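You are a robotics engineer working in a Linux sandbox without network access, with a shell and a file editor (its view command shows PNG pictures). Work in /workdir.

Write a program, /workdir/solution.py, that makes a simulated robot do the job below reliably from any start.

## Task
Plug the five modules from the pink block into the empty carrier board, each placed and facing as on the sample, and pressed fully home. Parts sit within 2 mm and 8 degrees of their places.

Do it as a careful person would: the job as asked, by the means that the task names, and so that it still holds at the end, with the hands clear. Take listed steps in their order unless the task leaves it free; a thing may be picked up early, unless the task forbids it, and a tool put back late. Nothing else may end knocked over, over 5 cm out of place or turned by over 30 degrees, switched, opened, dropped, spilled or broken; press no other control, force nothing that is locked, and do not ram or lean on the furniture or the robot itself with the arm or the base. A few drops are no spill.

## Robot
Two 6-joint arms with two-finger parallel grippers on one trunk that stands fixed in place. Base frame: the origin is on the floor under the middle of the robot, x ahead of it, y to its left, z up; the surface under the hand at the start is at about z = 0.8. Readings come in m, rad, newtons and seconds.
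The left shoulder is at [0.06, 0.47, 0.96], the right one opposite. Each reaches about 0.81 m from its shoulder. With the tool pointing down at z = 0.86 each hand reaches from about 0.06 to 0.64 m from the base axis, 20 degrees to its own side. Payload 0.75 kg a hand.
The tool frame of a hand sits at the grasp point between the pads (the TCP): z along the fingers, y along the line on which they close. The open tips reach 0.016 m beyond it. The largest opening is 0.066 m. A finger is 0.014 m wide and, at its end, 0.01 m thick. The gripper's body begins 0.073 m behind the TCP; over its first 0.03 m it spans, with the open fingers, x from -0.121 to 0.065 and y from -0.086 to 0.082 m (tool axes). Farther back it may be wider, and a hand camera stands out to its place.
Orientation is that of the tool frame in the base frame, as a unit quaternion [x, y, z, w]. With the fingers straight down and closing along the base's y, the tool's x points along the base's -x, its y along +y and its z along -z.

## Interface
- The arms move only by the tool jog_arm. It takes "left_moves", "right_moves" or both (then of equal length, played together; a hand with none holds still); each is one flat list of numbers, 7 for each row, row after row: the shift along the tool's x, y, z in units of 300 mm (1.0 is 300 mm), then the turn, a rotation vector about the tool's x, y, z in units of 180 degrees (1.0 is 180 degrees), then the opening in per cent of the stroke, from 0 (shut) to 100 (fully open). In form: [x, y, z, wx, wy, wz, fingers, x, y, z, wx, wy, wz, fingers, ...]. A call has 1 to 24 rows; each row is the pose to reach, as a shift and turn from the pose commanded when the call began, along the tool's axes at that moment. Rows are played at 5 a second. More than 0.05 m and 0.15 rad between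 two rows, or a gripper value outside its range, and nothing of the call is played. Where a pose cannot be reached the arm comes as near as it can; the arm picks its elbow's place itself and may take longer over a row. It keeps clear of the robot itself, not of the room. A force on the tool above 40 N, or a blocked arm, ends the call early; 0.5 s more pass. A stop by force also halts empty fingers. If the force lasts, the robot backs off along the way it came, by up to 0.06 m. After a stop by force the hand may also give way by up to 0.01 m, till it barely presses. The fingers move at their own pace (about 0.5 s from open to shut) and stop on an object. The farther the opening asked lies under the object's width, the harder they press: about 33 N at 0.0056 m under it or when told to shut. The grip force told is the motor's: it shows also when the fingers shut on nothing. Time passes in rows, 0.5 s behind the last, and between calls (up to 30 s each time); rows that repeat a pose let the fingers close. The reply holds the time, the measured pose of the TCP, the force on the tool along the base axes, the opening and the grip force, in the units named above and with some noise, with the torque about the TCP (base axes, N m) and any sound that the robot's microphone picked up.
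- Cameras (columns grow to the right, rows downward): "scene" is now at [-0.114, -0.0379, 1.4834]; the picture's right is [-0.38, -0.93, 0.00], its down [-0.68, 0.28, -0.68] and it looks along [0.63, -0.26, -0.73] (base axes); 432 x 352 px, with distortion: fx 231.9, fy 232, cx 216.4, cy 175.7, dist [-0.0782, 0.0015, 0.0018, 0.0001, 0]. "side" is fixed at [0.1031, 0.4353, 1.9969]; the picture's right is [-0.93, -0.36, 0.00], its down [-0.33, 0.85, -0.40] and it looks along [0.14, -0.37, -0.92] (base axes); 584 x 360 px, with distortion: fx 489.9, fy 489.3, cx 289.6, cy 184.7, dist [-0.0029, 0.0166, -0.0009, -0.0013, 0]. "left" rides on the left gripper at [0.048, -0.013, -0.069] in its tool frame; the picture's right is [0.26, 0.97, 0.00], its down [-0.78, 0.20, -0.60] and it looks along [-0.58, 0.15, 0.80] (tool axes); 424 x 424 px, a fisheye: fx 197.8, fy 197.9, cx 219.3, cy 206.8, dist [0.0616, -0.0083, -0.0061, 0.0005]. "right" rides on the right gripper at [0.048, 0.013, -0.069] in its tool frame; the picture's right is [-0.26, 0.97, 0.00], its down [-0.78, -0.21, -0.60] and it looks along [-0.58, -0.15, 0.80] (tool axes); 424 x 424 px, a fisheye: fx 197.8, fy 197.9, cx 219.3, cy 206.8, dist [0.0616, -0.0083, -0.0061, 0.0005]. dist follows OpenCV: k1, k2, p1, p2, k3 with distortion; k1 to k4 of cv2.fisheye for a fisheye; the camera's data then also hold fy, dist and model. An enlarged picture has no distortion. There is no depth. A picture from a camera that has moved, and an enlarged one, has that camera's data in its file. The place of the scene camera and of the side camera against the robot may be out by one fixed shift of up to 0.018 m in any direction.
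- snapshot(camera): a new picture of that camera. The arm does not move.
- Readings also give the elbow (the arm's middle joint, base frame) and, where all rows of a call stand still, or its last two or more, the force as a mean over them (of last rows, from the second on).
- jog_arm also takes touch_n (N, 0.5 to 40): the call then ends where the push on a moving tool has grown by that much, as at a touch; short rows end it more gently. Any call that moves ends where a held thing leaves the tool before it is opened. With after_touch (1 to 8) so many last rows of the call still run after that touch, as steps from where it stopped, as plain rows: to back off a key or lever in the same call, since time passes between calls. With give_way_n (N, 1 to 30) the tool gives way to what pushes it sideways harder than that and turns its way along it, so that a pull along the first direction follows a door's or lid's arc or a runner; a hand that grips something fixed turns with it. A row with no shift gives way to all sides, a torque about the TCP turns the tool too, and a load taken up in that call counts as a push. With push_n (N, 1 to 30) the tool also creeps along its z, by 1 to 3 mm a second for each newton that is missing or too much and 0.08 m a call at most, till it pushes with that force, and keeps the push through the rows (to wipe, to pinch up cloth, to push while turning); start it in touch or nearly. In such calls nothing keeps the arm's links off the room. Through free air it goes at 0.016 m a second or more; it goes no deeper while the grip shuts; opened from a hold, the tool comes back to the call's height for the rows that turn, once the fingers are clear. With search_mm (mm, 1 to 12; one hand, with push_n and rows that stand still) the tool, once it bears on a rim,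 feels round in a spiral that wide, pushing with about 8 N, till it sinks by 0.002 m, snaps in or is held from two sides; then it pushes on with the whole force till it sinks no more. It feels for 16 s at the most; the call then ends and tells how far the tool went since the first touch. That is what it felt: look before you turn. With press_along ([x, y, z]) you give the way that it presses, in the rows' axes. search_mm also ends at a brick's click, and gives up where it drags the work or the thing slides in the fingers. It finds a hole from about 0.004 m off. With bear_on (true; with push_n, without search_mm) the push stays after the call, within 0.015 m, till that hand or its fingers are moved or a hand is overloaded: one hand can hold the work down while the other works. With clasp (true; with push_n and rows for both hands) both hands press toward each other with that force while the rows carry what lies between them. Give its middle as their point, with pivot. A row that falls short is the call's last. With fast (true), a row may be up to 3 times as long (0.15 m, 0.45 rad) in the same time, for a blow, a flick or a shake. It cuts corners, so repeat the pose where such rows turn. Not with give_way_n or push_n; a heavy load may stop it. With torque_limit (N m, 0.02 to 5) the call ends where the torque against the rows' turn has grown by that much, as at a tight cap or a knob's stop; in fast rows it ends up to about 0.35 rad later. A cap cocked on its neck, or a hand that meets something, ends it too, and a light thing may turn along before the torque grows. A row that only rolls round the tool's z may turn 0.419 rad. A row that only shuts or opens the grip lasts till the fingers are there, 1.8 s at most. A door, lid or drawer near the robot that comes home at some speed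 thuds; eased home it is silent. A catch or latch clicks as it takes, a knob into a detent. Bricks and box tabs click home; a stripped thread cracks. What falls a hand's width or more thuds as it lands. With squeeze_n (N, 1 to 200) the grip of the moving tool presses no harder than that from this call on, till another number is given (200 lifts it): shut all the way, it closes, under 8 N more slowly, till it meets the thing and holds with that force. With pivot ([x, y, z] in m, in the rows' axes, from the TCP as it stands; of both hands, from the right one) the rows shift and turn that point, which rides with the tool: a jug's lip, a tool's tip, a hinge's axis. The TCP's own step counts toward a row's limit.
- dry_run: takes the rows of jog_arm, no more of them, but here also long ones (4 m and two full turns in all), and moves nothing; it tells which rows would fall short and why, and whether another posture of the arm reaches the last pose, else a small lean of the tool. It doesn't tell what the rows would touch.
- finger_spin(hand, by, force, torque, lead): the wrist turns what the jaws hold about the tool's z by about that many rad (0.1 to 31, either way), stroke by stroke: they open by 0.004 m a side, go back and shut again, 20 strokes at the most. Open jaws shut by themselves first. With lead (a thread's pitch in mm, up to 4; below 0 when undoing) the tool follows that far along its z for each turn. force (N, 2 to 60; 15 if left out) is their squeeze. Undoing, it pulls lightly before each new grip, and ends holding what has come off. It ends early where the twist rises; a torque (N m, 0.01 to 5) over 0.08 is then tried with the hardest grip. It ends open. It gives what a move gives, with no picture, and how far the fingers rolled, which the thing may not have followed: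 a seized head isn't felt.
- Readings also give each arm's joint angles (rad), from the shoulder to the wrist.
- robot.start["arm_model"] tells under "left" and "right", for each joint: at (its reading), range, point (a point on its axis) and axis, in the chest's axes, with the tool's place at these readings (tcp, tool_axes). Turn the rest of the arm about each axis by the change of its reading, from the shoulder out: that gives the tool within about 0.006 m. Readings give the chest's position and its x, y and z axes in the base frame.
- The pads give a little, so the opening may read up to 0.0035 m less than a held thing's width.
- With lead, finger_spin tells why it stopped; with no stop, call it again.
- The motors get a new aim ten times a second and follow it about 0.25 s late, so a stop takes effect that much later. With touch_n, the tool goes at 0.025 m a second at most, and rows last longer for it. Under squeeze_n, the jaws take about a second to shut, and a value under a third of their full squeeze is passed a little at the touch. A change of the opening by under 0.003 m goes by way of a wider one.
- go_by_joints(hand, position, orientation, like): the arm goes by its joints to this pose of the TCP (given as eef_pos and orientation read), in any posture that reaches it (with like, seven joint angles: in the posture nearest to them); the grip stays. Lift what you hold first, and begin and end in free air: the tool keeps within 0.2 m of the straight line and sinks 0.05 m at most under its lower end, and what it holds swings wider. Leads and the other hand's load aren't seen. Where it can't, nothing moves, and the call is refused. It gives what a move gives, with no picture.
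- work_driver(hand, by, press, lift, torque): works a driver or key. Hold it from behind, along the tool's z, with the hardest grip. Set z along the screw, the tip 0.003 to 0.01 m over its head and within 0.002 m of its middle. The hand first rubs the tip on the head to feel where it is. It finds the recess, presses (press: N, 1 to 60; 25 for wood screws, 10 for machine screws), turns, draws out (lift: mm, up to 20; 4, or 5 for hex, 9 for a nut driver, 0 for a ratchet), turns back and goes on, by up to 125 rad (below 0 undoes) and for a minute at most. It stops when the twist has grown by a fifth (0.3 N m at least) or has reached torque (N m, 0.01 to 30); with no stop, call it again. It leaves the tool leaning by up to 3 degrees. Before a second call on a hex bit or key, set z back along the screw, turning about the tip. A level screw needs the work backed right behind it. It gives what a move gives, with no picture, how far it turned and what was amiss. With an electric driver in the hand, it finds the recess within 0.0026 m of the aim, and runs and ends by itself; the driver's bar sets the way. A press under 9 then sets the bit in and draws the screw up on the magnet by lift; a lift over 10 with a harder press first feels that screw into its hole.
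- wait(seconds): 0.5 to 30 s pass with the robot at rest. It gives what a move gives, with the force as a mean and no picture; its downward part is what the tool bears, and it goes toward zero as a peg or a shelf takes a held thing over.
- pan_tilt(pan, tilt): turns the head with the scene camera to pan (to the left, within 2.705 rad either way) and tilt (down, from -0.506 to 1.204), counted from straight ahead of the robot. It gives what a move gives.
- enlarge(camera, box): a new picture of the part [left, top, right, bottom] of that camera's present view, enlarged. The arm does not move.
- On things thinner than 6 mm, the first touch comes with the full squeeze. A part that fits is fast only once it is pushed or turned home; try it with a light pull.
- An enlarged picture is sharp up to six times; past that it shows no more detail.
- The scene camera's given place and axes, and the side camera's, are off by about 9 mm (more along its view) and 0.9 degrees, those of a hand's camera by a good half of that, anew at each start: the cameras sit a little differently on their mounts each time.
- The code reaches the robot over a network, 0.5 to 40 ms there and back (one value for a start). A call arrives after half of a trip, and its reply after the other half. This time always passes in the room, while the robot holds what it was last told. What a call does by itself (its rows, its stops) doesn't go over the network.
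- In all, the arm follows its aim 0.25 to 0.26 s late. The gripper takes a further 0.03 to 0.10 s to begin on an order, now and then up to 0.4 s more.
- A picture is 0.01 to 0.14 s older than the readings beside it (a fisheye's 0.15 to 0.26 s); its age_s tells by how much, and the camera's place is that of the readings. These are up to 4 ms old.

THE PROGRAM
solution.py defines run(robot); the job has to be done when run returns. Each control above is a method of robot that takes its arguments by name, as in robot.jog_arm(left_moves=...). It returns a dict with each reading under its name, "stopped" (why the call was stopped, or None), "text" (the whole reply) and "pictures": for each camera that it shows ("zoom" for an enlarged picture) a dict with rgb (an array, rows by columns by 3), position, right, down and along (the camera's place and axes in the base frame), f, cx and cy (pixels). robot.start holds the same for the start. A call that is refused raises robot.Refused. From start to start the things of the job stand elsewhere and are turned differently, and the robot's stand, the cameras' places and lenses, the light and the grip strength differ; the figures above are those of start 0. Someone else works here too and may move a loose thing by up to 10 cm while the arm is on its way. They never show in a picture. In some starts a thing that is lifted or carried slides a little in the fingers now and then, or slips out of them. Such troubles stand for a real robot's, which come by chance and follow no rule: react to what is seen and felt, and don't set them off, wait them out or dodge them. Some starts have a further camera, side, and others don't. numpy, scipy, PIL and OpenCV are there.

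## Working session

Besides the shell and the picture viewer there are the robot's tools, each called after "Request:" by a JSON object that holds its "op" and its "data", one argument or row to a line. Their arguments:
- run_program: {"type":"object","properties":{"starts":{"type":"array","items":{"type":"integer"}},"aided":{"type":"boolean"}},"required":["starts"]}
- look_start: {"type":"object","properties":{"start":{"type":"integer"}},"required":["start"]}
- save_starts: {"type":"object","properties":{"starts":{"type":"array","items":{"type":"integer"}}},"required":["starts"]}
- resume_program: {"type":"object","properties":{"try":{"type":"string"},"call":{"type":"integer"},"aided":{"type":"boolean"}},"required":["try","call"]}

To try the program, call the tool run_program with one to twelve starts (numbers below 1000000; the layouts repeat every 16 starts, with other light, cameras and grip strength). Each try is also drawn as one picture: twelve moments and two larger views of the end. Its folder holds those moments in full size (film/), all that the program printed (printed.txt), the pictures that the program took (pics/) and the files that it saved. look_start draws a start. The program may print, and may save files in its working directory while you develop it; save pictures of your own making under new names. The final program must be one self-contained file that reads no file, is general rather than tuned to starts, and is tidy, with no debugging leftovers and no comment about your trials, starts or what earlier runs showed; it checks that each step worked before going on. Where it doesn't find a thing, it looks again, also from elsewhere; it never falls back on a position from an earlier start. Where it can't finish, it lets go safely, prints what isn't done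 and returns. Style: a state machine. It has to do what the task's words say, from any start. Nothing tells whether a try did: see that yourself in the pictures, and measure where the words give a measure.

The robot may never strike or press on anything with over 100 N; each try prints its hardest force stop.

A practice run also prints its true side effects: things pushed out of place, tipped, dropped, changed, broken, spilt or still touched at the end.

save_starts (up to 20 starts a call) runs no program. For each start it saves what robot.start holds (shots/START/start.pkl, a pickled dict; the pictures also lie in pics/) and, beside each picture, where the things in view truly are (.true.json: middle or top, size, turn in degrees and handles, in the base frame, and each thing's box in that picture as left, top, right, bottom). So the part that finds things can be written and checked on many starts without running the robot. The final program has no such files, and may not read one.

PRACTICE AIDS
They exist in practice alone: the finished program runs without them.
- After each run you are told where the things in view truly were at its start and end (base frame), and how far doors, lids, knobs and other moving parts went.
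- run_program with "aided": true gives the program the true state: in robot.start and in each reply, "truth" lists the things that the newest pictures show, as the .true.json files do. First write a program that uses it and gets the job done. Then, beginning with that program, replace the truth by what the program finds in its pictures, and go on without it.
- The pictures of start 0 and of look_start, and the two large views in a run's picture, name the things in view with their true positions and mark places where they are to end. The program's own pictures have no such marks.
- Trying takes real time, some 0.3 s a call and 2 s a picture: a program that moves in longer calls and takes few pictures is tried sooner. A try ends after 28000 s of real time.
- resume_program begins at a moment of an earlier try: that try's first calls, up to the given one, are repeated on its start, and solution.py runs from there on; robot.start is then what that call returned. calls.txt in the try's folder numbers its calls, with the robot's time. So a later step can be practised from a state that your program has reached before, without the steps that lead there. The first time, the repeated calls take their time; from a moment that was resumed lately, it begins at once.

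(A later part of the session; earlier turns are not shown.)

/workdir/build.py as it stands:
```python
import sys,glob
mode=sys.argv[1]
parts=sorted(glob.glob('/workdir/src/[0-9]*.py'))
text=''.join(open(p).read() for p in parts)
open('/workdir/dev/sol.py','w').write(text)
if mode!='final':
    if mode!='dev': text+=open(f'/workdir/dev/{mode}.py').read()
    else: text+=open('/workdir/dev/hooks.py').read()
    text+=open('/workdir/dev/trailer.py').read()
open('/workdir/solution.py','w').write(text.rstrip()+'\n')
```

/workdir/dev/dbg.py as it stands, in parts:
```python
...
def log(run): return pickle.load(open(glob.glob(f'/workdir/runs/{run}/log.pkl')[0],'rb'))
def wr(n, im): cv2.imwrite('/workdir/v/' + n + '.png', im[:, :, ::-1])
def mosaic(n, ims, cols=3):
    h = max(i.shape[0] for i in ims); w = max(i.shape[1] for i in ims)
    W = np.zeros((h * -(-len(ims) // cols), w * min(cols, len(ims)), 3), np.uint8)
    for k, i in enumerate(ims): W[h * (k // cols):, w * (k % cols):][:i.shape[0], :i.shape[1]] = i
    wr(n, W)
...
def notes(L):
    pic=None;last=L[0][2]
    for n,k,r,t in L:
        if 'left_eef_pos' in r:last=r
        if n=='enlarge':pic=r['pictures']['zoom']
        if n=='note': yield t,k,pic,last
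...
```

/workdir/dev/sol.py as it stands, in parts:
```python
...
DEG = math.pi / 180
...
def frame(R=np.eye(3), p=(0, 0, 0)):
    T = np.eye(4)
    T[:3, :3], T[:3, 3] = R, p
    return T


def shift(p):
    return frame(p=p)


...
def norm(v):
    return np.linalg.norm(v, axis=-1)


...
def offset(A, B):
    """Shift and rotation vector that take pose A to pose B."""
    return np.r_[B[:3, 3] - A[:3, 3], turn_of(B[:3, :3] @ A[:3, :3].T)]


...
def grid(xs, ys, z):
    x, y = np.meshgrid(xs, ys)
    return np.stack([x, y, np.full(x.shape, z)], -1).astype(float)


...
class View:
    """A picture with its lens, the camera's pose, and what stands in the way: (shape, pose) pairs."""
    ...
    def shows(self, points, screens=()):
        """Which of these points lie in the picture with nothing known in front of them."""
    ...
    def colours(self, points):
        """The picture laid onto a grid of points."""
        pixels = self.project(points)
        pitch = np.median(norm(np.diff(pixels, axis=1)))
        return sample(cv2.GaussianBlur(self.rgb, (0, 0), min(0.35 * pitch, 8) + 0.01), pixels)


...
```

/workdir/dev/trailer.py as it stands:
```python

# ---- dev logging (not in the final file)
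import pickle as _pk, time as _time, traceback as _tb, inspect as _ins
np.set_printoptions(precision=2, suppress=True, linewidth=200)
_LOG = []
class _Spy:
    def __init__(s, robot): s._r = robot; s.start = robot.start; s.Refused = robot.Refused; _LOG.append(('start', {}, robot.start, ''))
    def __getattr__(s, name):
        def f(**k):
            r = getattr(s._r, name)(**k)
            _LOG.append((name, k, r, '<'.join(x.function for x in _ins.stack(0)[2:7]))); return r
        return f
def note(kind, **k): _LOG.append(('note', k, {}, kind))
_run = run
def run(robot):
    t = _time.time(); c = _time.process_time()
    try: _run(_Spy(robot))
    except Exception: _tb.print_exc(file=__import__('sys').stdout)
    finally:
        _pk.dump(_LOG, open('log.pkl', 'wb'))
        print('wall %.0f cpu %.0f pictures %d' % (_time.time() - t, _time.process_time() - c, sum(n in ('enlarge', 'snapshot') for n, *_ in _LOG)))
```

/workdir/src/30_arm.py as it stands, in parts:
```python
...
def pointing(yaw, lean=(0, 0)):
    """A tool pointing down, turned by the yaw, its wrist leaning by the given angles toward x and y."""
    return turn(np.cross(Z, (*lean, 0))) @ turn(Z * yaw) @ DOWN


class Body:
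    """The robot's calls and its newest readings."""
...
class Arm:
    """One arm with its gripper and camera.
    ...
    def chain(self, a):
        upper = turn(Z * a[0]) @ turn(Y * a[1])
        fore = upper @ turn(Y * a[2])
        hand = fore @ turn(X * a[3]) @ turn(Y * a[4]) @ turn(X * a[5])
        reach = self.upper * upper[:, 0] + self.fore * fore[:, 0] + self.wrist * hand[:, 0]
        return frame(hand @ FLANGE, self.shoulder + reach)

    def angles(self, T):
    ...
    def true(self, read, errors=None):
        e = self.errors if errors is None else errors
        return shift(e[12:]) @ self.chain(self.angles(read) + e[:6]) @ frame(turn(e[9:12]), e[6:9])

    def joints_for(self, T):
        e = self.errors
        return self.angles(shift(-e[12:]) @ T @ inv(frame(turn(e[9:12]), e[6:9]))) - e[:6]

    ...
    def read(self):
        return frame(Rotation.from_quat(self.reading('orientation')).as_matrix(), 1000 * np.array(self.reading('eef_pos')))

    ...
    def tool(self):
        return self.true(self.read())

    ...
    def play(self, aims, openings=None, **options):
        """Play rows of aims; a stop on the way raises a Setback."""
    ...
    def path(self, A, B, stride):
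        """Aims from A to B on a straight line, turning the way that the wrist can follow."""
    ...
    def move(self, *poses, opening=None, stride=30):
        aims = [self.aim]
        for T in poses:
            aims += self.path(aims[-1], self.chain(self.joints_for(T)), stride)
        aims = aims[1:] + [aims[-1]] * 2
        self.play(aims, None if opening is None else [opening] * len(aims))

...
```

```bash
cd /workdir && cat > dev/layouts.py <<'E'
import json,glob,pickle,numpy as np
def layout(s):
    d={}
    for f in glob.glob(f'/workdir/shots/{s}/pics/*.true.json'):
        j=json.load(open(f))
        for t in (j if isinstance(j,list) else j.get('things',j)): d[t['name']]=t
    return d
if __name__=='__main__':
    print(json.dumps(layout(0)['blue screen module']))
    for s in range(16):
        d=layout(s);st=pickle.load(open(f'/workdir/shots/{s}/start.pkl','rb'))
        print(s,list(st['pictures']),np.round(st['chest position'],3),st['head pan, tilt'],st['left_eef_pos'],st['right_eef_pos'])
        for n,t in sorted(d.items()):
            if any(k in n for k in('module','pink','tray','brush','ball','sponge','lead','cloth')):
                print('    %-28s'%n,(1000*np.array(t['centre'])).round().astype(int),(1000*np.array(t['size'])).round().astype(int),t.get('yaw'),{k:v for k,v in t.items() if k not in('name','centre','size','yaw','box')})
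E
python3 dev/layouts.py | head -230
```

```text
{"name": "blue screen module", "centre": [0.292, -0.011, 0.807], "size": [0.032, 0.03, 0.015], "yaw": -132.0, "tilt": 0, "foot_top_z": [0.8, 0.815], "box": [145, 32, 186, 70]}
0 ['scene', 'right', 'left', 'side'] [-0.    0.    0.96] [-0.387, 0.824] [0.3491, 0.059, 1.0139] [0.2938, -0.1986, 1.1117]Traceback (most recent call last):
  File "/workdir/dev/layouts.py", line 15, in <module>
    print('    %-28s'%n,(1000*np.array(t['centre'])).round().astype(int),(1000*np.array(t['size'])).round().astype(int),t.get('yaw'),{k:v for k,v in t.items() if k not in('name','centre','size','yaw','box')})
                                                                                        ~^^^^^^^^
KeyError: 'size'
```

View /workdir/v/scene_all.png

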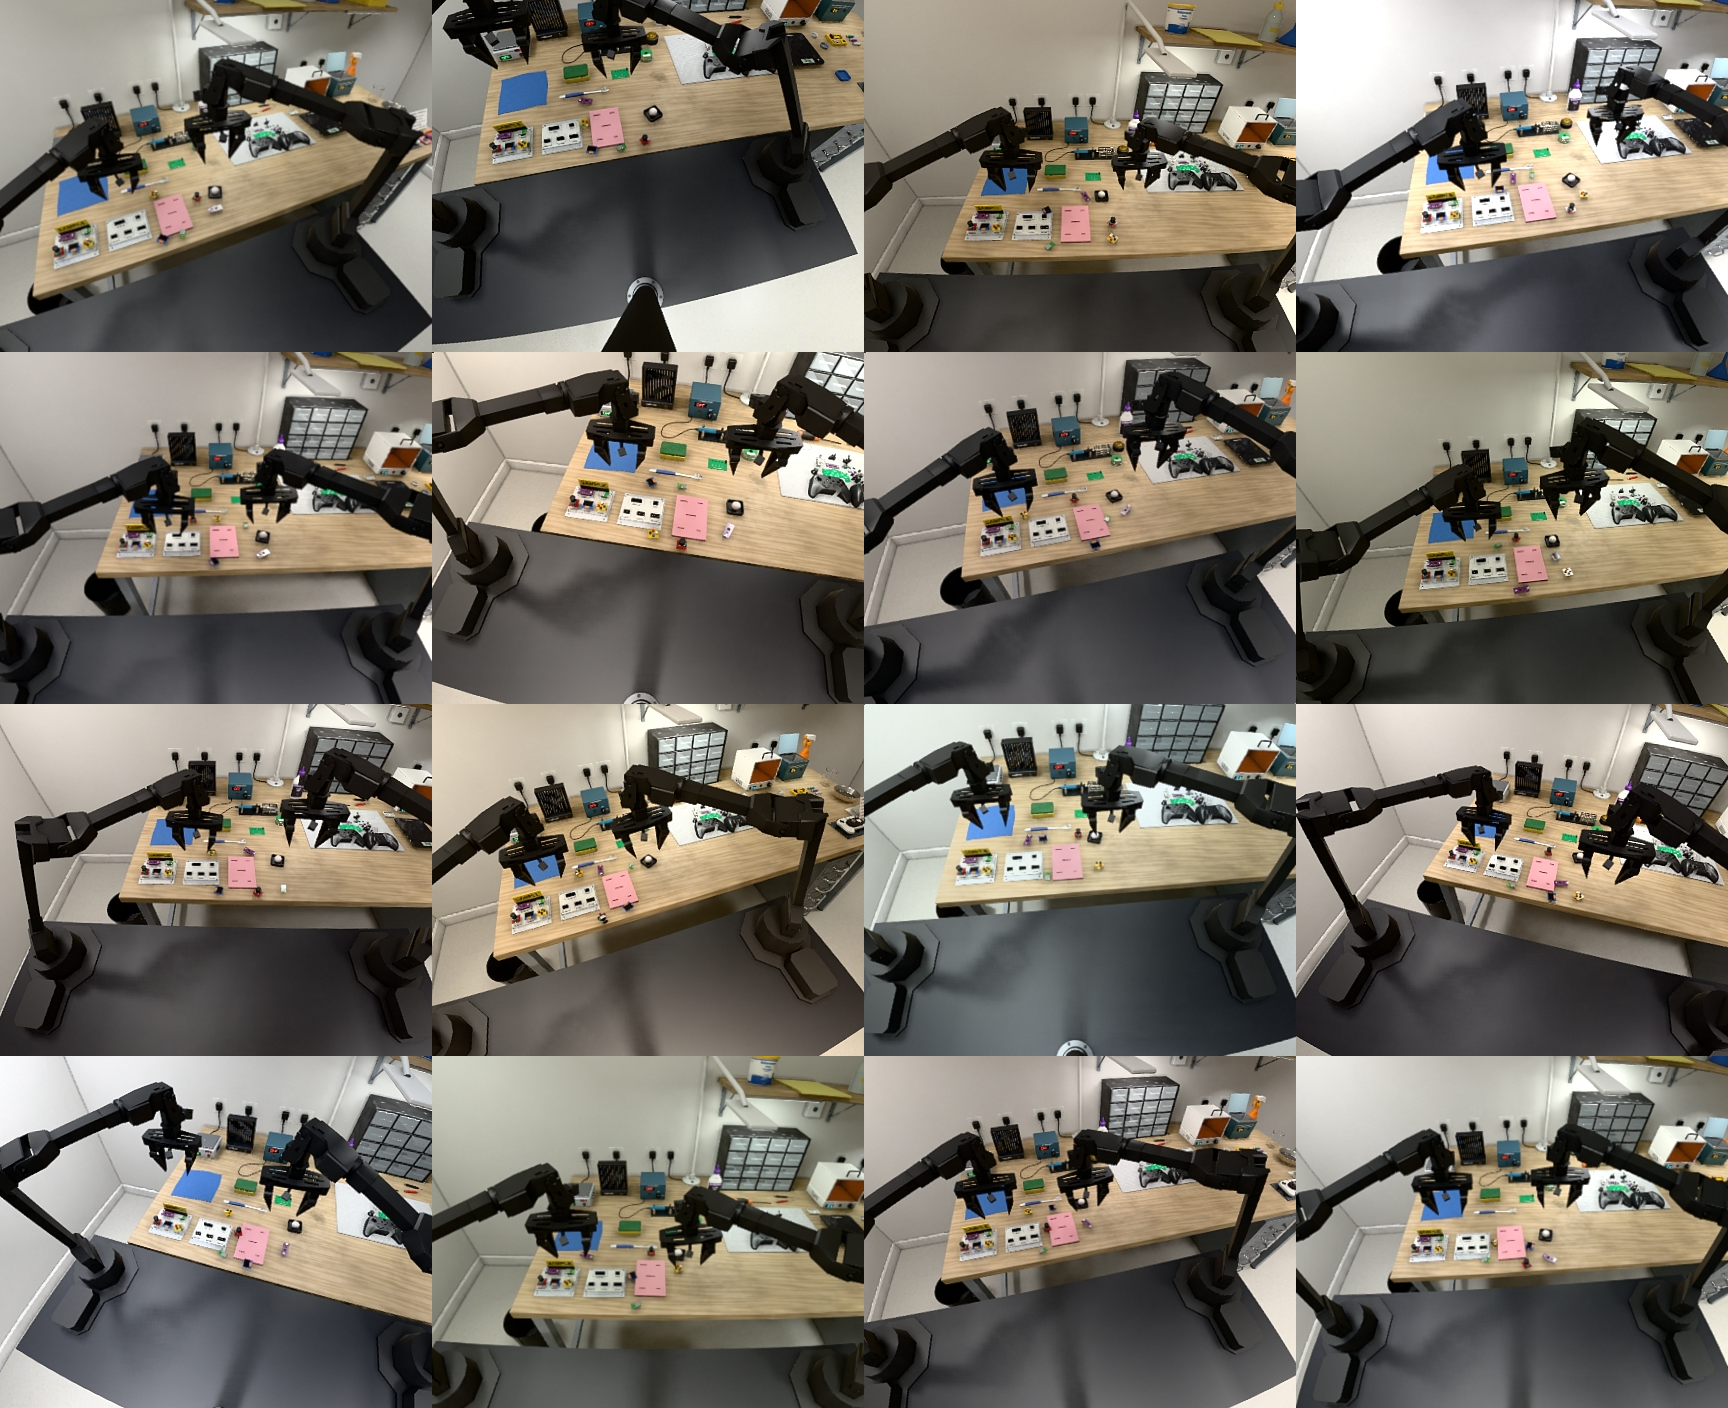

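```bash
cd /workdir && cat > dev/layouts.py <<'E'
import json,glob,pickle,numpy as np
def layout(s):
    d={}
    for f in glob.glob(f'/workdir/shots/{s}/pics/*.true.json'):
        j=json.load(open(f))
        for t in (j if isinstance(j,list) else j.get('things',j)): d[t['name']]=t
    return d
if __name__=='__main__':
    for n,t in layout(0).items(): print(n,(1000*np.array(t.get('centre',t.get('top',[0])))).round().astype(int),(1000*np.array(t.get('size',[0]))).round().astype(int),t.get('yaw'))
    for s in range(16):
        d=layout(s);st=pickle.load(open(f'/workdir/shots/{s}/start.pkl','rb'))
        print(s,end=' ')
        for k in('pink','purple c','green radio','blue screen','yellow key','red thumb','parts tray','brush'):
            t=[t for n,t in d.items() if k in n]
            if not t: print(k[:3],'-',end=' | ');continue
            t=t[0];c=(1000*np.array(t['centre'])).round().astype(int)
            print(k[:3],c[0],c[1],int(t.get('yaw',0)),('T%d'%t['tilt'] if t.get('tilt') else ''),end='| ')
        print()
E
python3 dev/layouts.py
```

```text
purple controller module [ 340 -213  808] [52 22 15] -92.0
green radio module [286 -76 808] [32 18 15] 161.0
red thumbstick module [ 410 -169  819] [28 30 38] 124.0
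blue screen module [292 -11 807] [32 30 15] -132.0
yellow keypad module [487 -26 810] [30 30 20] -149.0
pink antistatic block [378 -66 804] [104 156   9] -90.0
flux brush [550   0 808] [190  15  17] -90.0
white trackball [ 413 -242  818] [28 28 28] -110.0
black parts tray [ 413 -242  808] [54 54 16] -110.0
sponge [650  20 816] [0] None
bench cloth [623 238 801] [0] None
small green lead board [ 630 -150  804] [70 50  8] -90.0
0 pin 378 -66 -90 | pur 340 -213 -92 | gre 286 -76 161 | blu 292 -11 -132 | yel 487 -26 -149 | red 410 -169 124 | par 413 -242 -110 | bru 550 0 -90 | 
1 pin 328 34 -90 | pur 457 95 -111 | gre 233 -5 -76 | blu 243 91 -107 | yel 355 107 131 T38| red 243 -87 114 | par 350 -136 -68 | bru 500 100 -90 | 
2 pin 378 -16 -90 | pur 502 -60 23 | gre 284 72 -50 | blu 431 93 -154 | yel 307 -144 -42 | red 370 -151 -140 | par 505 -125 -89 | bru 550 50 -90 | 
3 pin 378 -166 -90 | pur 495 -103 170 | gre 501 -178 -15 | blu 450 -46 -92 | yel 377 -342 -99 | red 321 -274 -164 | par 452 -319 -56 | bru 550 -100 -90 | 
4 pin 478 -66 -90 | pur 408 -205 -64 | gre 555 -160 -1 | blu 378 -27 -146 | yel 597 -43 32 | red 589 53 -80 | par 492 -220 -108 | bru 650 0 -90 | 
5 pin 328 -66 -90 | pur 295 -184 -22 | gre 442 -27 90 | blu 442 78 36 | yel 243 41 -170 | red 220 -46 0 | par 388 -208 -88 | bru 500 0 -90 | 
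6 pin 428 -166 -90 | pur 448 -308 129 | gre 422 -228 -34 | blu 321 -154 96 | yel 509 70 155 | red 545 -130 31 | par 531 -289 -77 | bru 600 -100 -90 | 
7 pin 378 -116 -90 | pur 271 -70 94 | gre 472 -3 117 | blu 392 -216 -160 | yel 320 -243 -172 | red 498 -80 -135 | par 471 -223 -89 | bru 550 -50 -90 | 
8 pin 428 -66 -90 | pur 536 -104 56 | gre 346 -217 174 | blu 334 22 166 | yel 526 52 138 | red 325 -120 48 | par 487 -215 -101 | bru 600 0 -90 | 
9 pin 428 -66 -90 | pur 542 -17 -6 | gre 521 -139 162 | blu 336 -75 110 | yel 554 71 61 | red 317 18 19 T101| par 525 -214 -62 | bru 600 0 -90 | 
10 pin 378 -16 -90 | pur 489 127 164 | gre 315 54 5 | blu 493 69 99 | yel 347 -128 39 | red 498 -69 -90 | par 482 -133 -109 | bru 550 50 -90 | 
11 pin 478 34 -90 | pur 444 -40 104 | gre 384 139 88 | blu 372 -15 10 | yel 402 -108 -46 | red 592 31 -163 | par 603 -102 -72 | bru 650 100 -90 | 
12 pin 328 34 -90 | pur 332 -84 174 | gre 249 125 68 | blu 238 32 1 | yel 440 156 34 | red 353 94 -159 | par 449 -109 -88 | bru 500 100 -90 | 
13 pin 444 -16 -91 | pur 543 229 68 | gre 327 30 109 | blu 446 48 -159 | yel 481 -118 -163 | red 559 -19 -178 | par 554 -123 -105 | bru 600 50 -90 | 
14 pin 428 -66 -90 | pur 424 -168 -153 | gre 336 22 -68 | blu 547 -45 4 | yel 550 59 -81 | red 435 -7 -167 | par 544 -171 -93 | bru 600 0 -90 | 
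15 pin 381 -11 -88 | pur 293 -149 56 | gre 302 86 -94 | blu 353 -85 -21 | yel 378 54 169 T38| red 272 -62 -69 | par 402 -153 -103 | bru 550 50 -90 | 
```

```bash
cd /workdir/dev && cat > t3.py <<'E'
from dbg import *
L=log('008_start0')
r=L[30][2]
for k,v in r.items():
    if k not in('pictures','truth','text'):print(k,v)
print(r['text'][:900])
print(L[0][2]['arm_model']['left'])
print([ (n,list(r['pictures'])) for n,k,r,t in L if r.get('pictures')][:8])
print([r['pictures']['zoom']['rgb'].shape for n,k,r,t in L if n=='enlarge'])
E
python3 t3.py; cat ../runs/006*/solution.py | tail -40; head -c 2500 ../runs/006*/printed.txt
```

```text
stopped None
t 49.6
left_eef_pos [0.3785, 0.1029, 0.8308]
left_orientation [0.7, 0.713, -0.028, 0.032]
left_force [0.5, 0.4, 11.7]
left_mean force [0.11, 1.18, 11.05]
left_ft_torque [0.42, 0.36, -0.03]
left_finger_gap 0.0001
left_grasp_force 25.5
left_joint angles [0.834, 0.574, 0.0, 1.522, 0.061, 0.981, -0.75]
left_elbow [0.2066, 0.3145, 1.179]
right_eef_pos [0.329, -0.3997, 1.0476]
right_orientation [-0.244, 0.97, 0.004, -0.004]
right_force [1.9, 1.1, 0.4]
right_mean force [2.47, 0.94, 0.05]
right_ft_torque [-0.01, 0.01, -0.09]
right_finger_gap 0.0661
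right_grasp_force 0.1
right_joint angles [0.25, -0.26, 0.0, 1.89, 0.009, 1.52, -0.244]
right_elbow [0.0408, -0.4731, 1.2636]
left joints allow a turn about the tool's z of [2.269, -3.665]
chest position [-0.0001, 0.0001, 0.96]
chest axes [[1.0, 0.0, 0.0002], [0.0, 1.0, 0.0], [-0.0002, 0.0, 1.0]]
head pan, tilt [-0.387, 0.824]
t: 49.6
left_eef_pos: [0.3785, 0.1029, 0.8308]
left_orientation: [0.7, 0.713, -0.028, 0.032]
left_force: [0.5, 0.4, 11.7]
left_mean force: [0.11, 1.18, 11.05]
left_ft_torque: [0.42, 0.36, -0.03]
left_finger_gap: 0.0001
left_grasp_force: 25.5
left_joint angles: [0.834, 0.574, 0.0, 1.522, 0.061, 0.981, -0.75]
left_elbow: [0.2066, 0.3145, 1.179]
right_eef_pos: [0.329, -0.3997, 1.0476]
right_orientation: [-0.244, 0.97, 0.004, -0.004]
right_force: [1.9, 1.1, 0.4]
right_mean force: [2.47, 0.94, 0.05]
right_ft_torque: [-0.01, 0.01, -0.09]
right_finger_gap: 0.0661
right_grasp_force: 0.1
right_joint angles: [0.25, -0.26, 0.0, 1.89, 0.009, 1.52, -0.244]
right_elbow: [0.0408, -0.4731, 1.2636]
left joints allow a turn about the tool's z of: [2.269, -3.665]
chest position: [-0.0001, 0.0001, 0.96]
chest axes: [[1.0, 0.0, 0.0002], [0.0, 1.0, 0.0], [-0.0002, 0.0, 1.0]]
head pan, tilt: [-0.387, 0.824]
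{'at': [0.95731, 0.54681, 0.0, 0.92921, 0.00017, 1.68145, 0.95592], 'range': [[-3.05433, 3.05433], [-1.81514, 1.22173], [0.0, 0.0], [0.03491, 3.10669], [-3.05433, 3.05433], [-1.8326, 2.19911], [-3.05433, 3.05433]], 'point': [[0.06, 0.47, -0.0481], [0.06, 0.47, 0.0], [0.06, 0.47, 0.0], [0.1791, 0.3008, 0.2253], [0.2937, 0.138, 0.2442], [0.351, 0.0566, 0.2537], [0.35, 0.058, 0.1489]], 'axis': [[0.0, 0.0, -1.0], [0.8177, 0.5756, 0.0], [0.0, 0.0, 0.0], [0.8177, 0.5756, 0.0], [-0.5731, 0.814, -0.0946], [0.8177, 0.5756, -0.0001], [0.0092, -0.0129, 0.9999]], 'slides': [False, False, False, False, False, False, False], 'tcp': [0.3492, 0.0592, 0.0539], 'tool_axes': [[-1.0, 0.0006, 0.0085], [0.0007, 0.9999, 0.0129], [-0.0084, 0.0129, -0.9999]]}
[('start', ['scene', 'right', 'left', 'side']), ('enlarge', ['zoom']), ('enlarge', ['zoom']), ('enlarge', ['zoom']), ('enlarge', ['zoom']), ('enlarge', ['zoom']), ('enlarge', ['zoom']), ('enlarge', ['zoom'])]
[(424, 424, 3), (424, 424, 3), (424, 424, 3), (424, 424, 3), (424, 424, 3), (424, 424, 3), (424, 424, 3), (424, 424, 3), (424, 424, 3), (424, 424, 3), (424, 424, 3), (424, 424, 3), (424, 424, 3), (424, 424, 3), (424, 424, 3), (424, 424, 3), (424, 424, 3), (424, 424, 3), (424, 424, 3), (424, 424, 3), (424, 424, 3), (424, 424, 3)]
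import sys; sys.path.insert(0,'/workdir/dev')
from lib import *
def run(robot):
    b=Bot(robot)
    try: go(b)
    finally: b.save()
def go(b):
    h='left';K=b.kin[h]
    b.go('right',down([0.3,-0.35,1.05],0))
    for pi,T0 in enumerate((down([0.37,0.06,0.88],-90),down([0.33,0.24,0.88],-90))):
        b.go(h,T0,hold=2,tag='go')
        for i in range(8): b.call('wait',seconds=0.5 if i<5 else 3,tag='creep')
        q0=K.ik(T0,b.q(h))
        for j in range(6 if pi==0 else 3):
            amp=(0.012,0.036,0.03,0.02,0.024,0.02)[j]
            for s in list(range(1,7))+list(range(5,-7,-1))+list(range(-5,1)):
                q=q0.copy();q[j]+=amp*s/6
                b.rows(h,[K.fk(q)],tag=f'tri{pi}{j}')
```

```bash
cd /workdir && cat > dev/exp2.py <<'E'

def run(robot):
    body=Body(robot);L,R=arms=[Arm(body,h) for h in('left','right')]
    R.move(frame(pointing(0.5),(330,-400,1050)))
    T=frame(pointing(-np.pi/2),(372,80,900));L.move(T);q0=L.angles(T)
    amp=np.array([0.012,0.04,0.02,0.02,0.02,0.02])
    for rep in range(2):
        for s in list(range(1,21))+list(range(19,-21,-1))+list(range(-19,1)):
            q=q0+amp*s/20;L.play([L.chain(q)]);note('tri',q=q)
    for k in range(15): L.play([L.aim]);note('hold',q=q)
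    for k in range(40):
        q=q0+amp*(1 if k<20 else 1-(k-20)*0.02);L.play([L.chain(q)]);note('edge',q=q)
E
python3 build.py exp2
```

```text
(no output)
```

Request:
{"op": "run_program", "data": {
  "starts": [0],
  "aided": true
}}

```text
start 0: the program ran to its end; ended at 161 s after 217 calls; force stops 0; side effects: none; picture: runs/009_start0/film.png
truly, at the start (base frame, m): purple controller module middle [0.34, -0.213, 0.808], turned -92.0 degrees; green radio module middle [0.286, -0.076, 0.808], turned 161.0 degrees; red thumbstick module middle [0.41, -0.169, 0.819], turned 124.0 degrees; blue screen module middle [0.292, -0.011, 0.807], turned -132.0 degrees; yellow keypad module middle [0.487, -0.026, 0.81], turned -149.0 degrees; pink antistatic block middle [0.378, -0.066, 0.804], turned -90.0 degrees; flux brush middle [0.55, 0.0, 0.808], turned -90.0 degrees; white trackball middle [0.413, -0.242, 0.818], turned -110.0 degrees; black parts tray middle [0.413, -0.242, 0.808], turned -110.0 degrees; sponge middle [0.65, 0.02, 0.816]; bench cloth middle [0.623, 0.238, 0.801]; small green lead board middle [0.63, -0.15, 0.804], turned -90.0 degrees
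truly, at the end (base frame, m): purple controller module middle [0.34, -0.213, 0.808], turned -92.0 degrees; green radio module middle [0.286, -0.076, 0.808], turned 161.0 degrees; red thumbstick module middle [0.41, -0.169, 0.819], turned 124.0 degrees; blue screen module middle [0.292, -0.011, 0.807], turned -132.0 degrees; yellow keypad module middle [0.487, -0.026, 0.81], turned -149.0 degrees; pink antistatic block middle [0.378, -0.066, 0.804], turned -90.0 degrees; flux brush middle [0.55, 0.0, 0.808], turned -90.0 degrees; white trackball middle [0.413, -0.242, 0.818], turned -110.0 degrees; sponge middle [0.65, 0.02, 0.816]; bench cloth middle [0.623, 0.238, 0.801]; black parts tray middle [0.413, -0.242, 0.808], turned -110.0 degrees; small green lead board middle [0.63, -0.15, 0.804], turned -90.0 degrees; direction pad middle [0.586, -0.537, 0.827], turned to 0.0 degrees (shut 0.0, open 5.0); gamepad front shell middle [0.586, -0.556, 0.814], turned -90.0 degrees; thumbstick cap middle [0.664, -0.52, 0.811], turned -90.0 degrees; left rear paddle middle [0.575, -0.673, 0.83], slid to -0.0 (shut 0.0, open 0.001)
truly, parts that move: direction pad turns from 0 (shut) to 5 (open) degrees: 0 at the start, 0 to 0 on the way, 0 at the end; left rear paddle slides from 0 (shut) to 1 (open) mm: -0 at the start, -0 to -0 on the way, -0 at the end
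wall 133 cpu 1 pictures 0
```

```bash
cd /workdir/dev && cat > t3.py <<'E'
from dbg import *
L=log('009_start0')
class R:start=L[0][2]
b=Body(R);a=Arm(b,'left');print(a.upper,a.fore,a.wrist,a.shoulder)
rows=[]
for t,k,p,r in notes(L):
    b.readings=r;j=np.array(r['left_joint angles'])[[0,1,3,4,5,6]]
    rows.append(np.r_[k['q'],j,a.angles(a.read()),a.read()[:3,3]])
rows=np.array(rows);print(rows[0])
im=np.full((6*190,1300,3),255,np.uint8)
sg=np.array([np.sign(np.corrcoef(rows[:,i],rows[:,6+i])[0,1]) for i in range(6)]);print(sg)
for i in range(6):
    c=rows[:,i]-rows[:160,i].mean();q=sg[i]*rows[:,6+i];d=rows[:,12+i]-rows[:160,i].mean();q=q-q.mean()+d.mean()
    s=85/max(abs(c).max(),abs(d).max())
    for y,col in((c,(0,0,0)),(q,(255,0,0)),(d,(0,0,255))):
        cv2.polylines(im,[np.c_[np.arange(len(y))*6,190*i+95-y*s].astype(np.int32)],False,col,1,cv2.LINE_AA)
    cv2.putText(im,'j%d amp %.0f'%(i,1000*c.max()),(5,190*i+180),0,0.5,(0,0,0))
wr('t',im)
E
python3 t3.py
```

```text
305.8979269503767 299.98302213180335 199.82502345902535 [ 60.09 470.09 960.  ]
[ -0.9   -0.81   1.09   0.     1.3    0.68   0.9    0.55   1.29   0.     1.29  -0.67  -0.9   -0.82   1.09  -0.     1.29   0.67 370.9   78.9  903.6 ]
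[-1.  1.  1. -1.  1. -1.]
```

View /workdir/v/t.png

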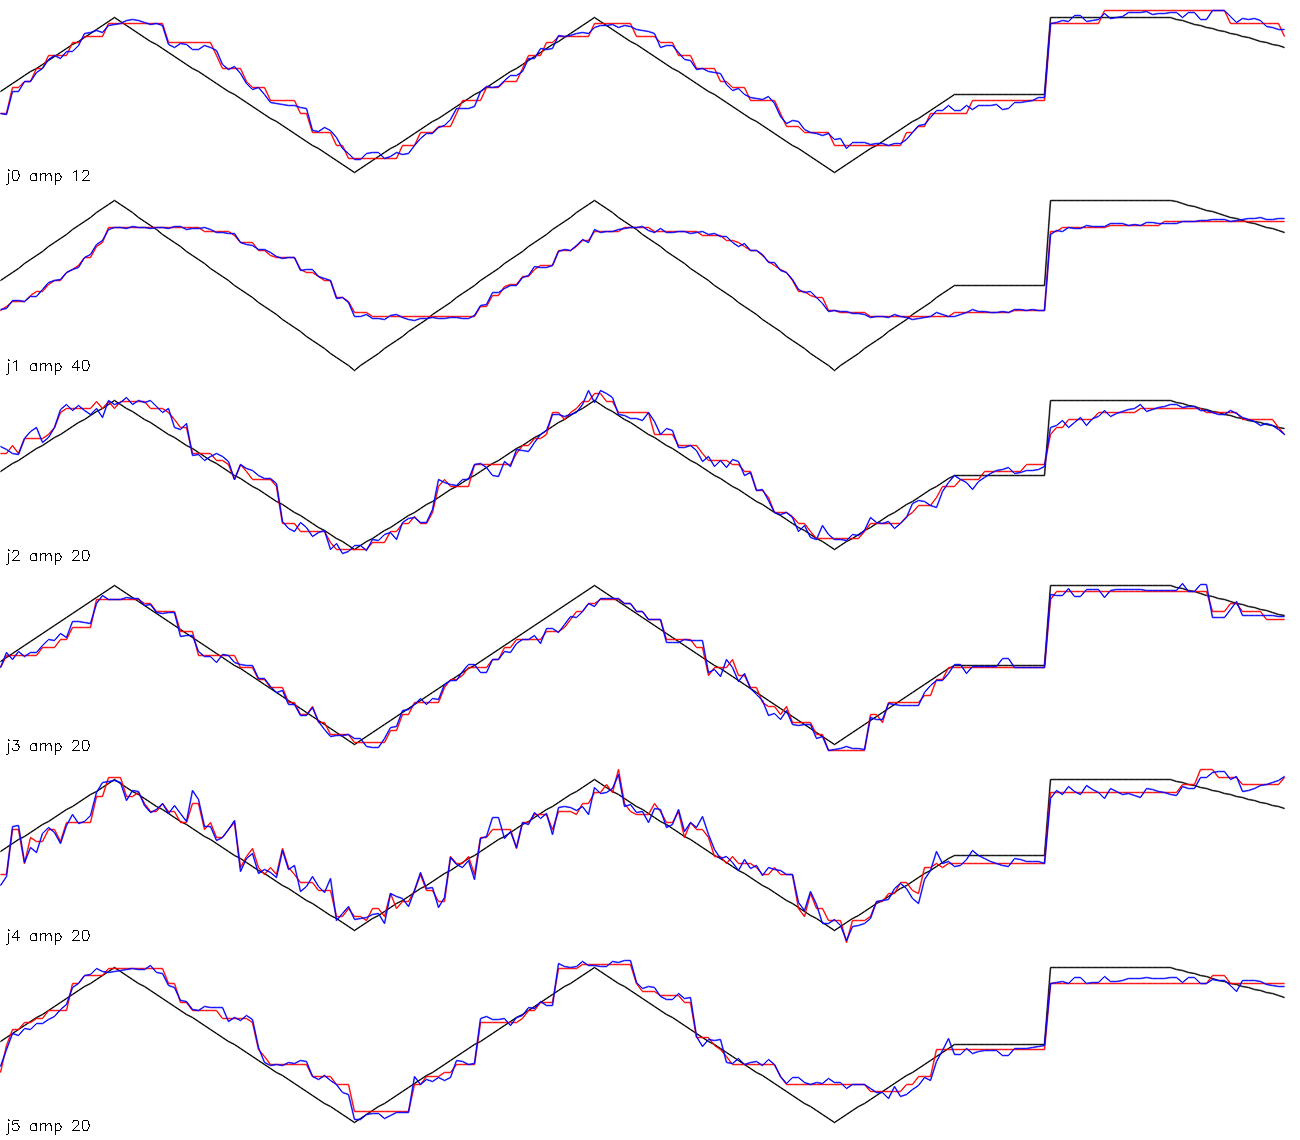

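```bash
cd /workdir && cat > dev/exp3.py <<'E'

def steer(self,T,gain,slack,wrist):
    now,wanted=self.angles(self.read()),self.joints_for(T)
    if self.wanted is None: lead=self.angles(self.aim)-now
    else: lead=self.angles(self.aim)-self.wanted+gain*(self.wanted-now)
    if wanted[1]>now[1]+0.002: lead[1]=max(lead[1],slack)
    if wanted[1]<now[1]-0.003: lead[1]=min(lead[1],-0.016)
    self.wanted=wanted
    self.play(self.path(self.aim,self.chain(wanted+lead),12)*wrist)
def run(robot):
    body=Body(robot);L,R=arms=[Arm(body,h) for h in('left','right')]
    R.move(frame(pointing(0.5),(330,-400,1050)))
    rng=np.random.default_rng(1)
    for name,gain,slack,rep in(('a',np.array([.6,1,.5,.5,.5,.5]),0.010,1),('b',np.array([.7,.7,.5,.4,.3,.5]),0.012,1),('c',np.array([.7,.7,.5,.4,.3,.5]),0.012,3)):
        E=[]
        for p,yaw,lean in(((372,80,880),-90,(0,0)),((330,200,880),90,(0,0)),((470,50,880),-90,(0,.35)),((300,-20,880),20,(0,.2)),((420,100,880),-90,(0,-.2))):
            T=frame(pointing(yaw*DEG,lean),p);L.move(shift((*rng.normal(0,40,2),55))@T,shift(Z*50)@T,shift(Z*24)@T);L.wanted=None;e=[]
            for step in(6,6,5,3,2,2,2,2,2,2):
                z=L.tool[2,3]-T[2,3]-step;G=shift(Z*z)@T;steer(L,G,gain,slack,rep);e.append(offset(G,L.tool)[:3])
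            E.append(e)
        E=np.array(E);print(name,'lateral rms',np.sqrt((E[...,:2]**2).sum(-1).mean(0)),'max',norm(E[...,:2]).max(0),'z',E[...,2].mean(0),E[...,2].std(0))
E
python3 build.py exp3
```

```text
(no output)
```

Request:
{"op": "run_program", "data": {
  "starts": [3],
  "aided": true
}}

```text
start 3: the program ran to its end; ended at 221 s after 178 calls; force stops 0; side effects: none; picture: runs/010_start3/film.png
truly, at the start (base frame, m): purple controller module middle [0.495, -0.103, 0.808], turned 170.0 degrees; green radio module middle [0.501, -0.178, 0.808], turned -15.0 degrees; red thumbstick module middle [0.321, -0.274, 0.819], turned -164.0 degrees; blue screen module middle [0.45, -0.046, 0.807], turned -92.0 degrees; yellow keypad module middle [0.377, -0.342, 0.81], turned -99.0 degrees; white trackball middle [0.452, -0.319, 0.818], turned -56.0 degrees; black parts tray middle [0.452, -0.319, 0.808], turned -56.0 degrees; pink antistatic block middle [0.378, -0.166, 0.804], turned -90.0 degrees; small green lead board middle [0.63, -0.25, 0.804], turned -90.0 degrees; flux brush middle [0.55, -0.1, 0.808], turned -90.0 degrees; solder reel middle [0.697, -0.38, 0.813], turned -90.0 degrees; gamepad front shell middle [0.586, -0.656, 0.814], turned -90.0 degrees; bench cloth middle [0.623, 0.138, 0.801]; thumbstick cap middle [0.664, -0.62, 0.811], turned -90.0 degrees; sponge middle [0.65, -0.08, 0.816]
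truly, at the end (base frame, m): purple controller module middle [0.495, -0.103, 0.808], turned 170.0 degrees; green radio module middle [0.501, -0.178, 0.808], turned -15.0 degrees; red thumbstick module middle [0.321, -0.274, 0.819], turned -164.0 degrees; blue screen module middle [0.45, -0.046, 0.807], turned -92.0 degrees; yellow keypad module middle [0.377, -0.342, 0.81], turned -99.0 degrees; bench cloth middle [0.623, 0.138, 0.801]; flux brush middle [0.55, -0.1, 0.808], turned -90.0 degrees; pink antistatic block middle [0.378, -0.166, 0.804], turned -90.0 degrees; white trackball middle [0.452, -0.319, 0.818], turned -56.0 degrees; black parts tray middle [0.452, -0.319, 0.808], turned -56.0 degrees; sponge middle [0.65, -0.08, 0.816]; direction pad middle [0.587, -0.637, 0.827], turned to 0.0 degrees (shut 0.0, open 5.0); small green lead board middle [0.63, -0.25, 0.804], turned -90.0 degrees; iron cord middle [0.8, -0.077, 0.806]; gamepad front shell middle [0.586, -0.656, 0.814], turned -90.0 degrees; solder reel middle [0.697, -0.38, 0.813], turned -90.0 degrees
truly, parts that move: direction pad turns from 0 (shut) to 5 (open) degrees: 0 at the start, 0 to 0 on the way, 0 at the end
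a lateral rms [0.84 0.8  0.72 0.54 0.68 0.87 0.88 1.05 1.36 0.98] max [1.17 1.36 1.22 0.71 1.   1.84 1.75 1.7  2.   1.24] z [-0.2  -0.14 -0.44 -1.12  1.   -0.3  -0.2  -0.58 -0.   -0.64] [2.43 0.71 1.13 1.56 0.66 1.04 0.76 0.29 0.5  1.57]
b lateral rms [1.08 1.2  0.94 0.71 0.88 0.68 0.71 0.86 0.69 0.64] max [1.3  2.05 1.5  1.06 1.2  0.82 1.14 1.21 1.   0.94] z [-0.72  1.14  0.52 -0.06 -0.24  0.28  0.08 -0.6  -0.1  -0.06] [1.93 1.84 0.28 0.74 0.94 0.31 0.57 0.54 0.58 0.59]
c lateral rms [0.9  0.88 0.83 0.73 0.77 0.66 0.68 0.72 0.74 0.57] max [1.17 1.3  1.1  0.92 1.14 1.03 0.85 1.1  0.86 0.9 ] z [-1.68  0.56 -0.26 -0.16  0.24  0.12 -0.32 -0.14  0.1  -0.38] [1.32 1.41 0.69 0.69 0.9  0.37 0.51 0.48 0.5  0.37]
wall 163 cpu 2 pictures 0
```

```bash
cd /workdir/dev && cat > t3.py <<'E'
from dbg import *
ims=[]
for s in(0,4,8,14):
    st=pickle.load(open(f'/workdir/shots/{s}/start.pkl','rb'))
    from layouts import layout
    c=1000*np.array(layout(s)['pink antistatic block']['centre'])
    for cam in('left','right'):
        v=View(st['pictures'][cam]);pts=grid(np.arange(-110,110,.5)+c[0],np.arange(-90,90,.5)+c[1],809)
        if v.shows(pts).mean()>0.9: ims.append(v.colours(pts).astype(np.uint8)[::-1].copy())
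L=log('007_start1')
for t,k,p,r in notes(L):
    if t=='survey':
        c=(328,34);v=View(p);ims.append(v.colours(grid(np.arange(-110,110,.5)+c[0],np.arange(-90,90,.5)+c[1],809)).astype(np.uint8)[::-1].copy())
mosaic('t',ims[-6:],3)
E
python3 t3.py
```

```text
(no output)
```

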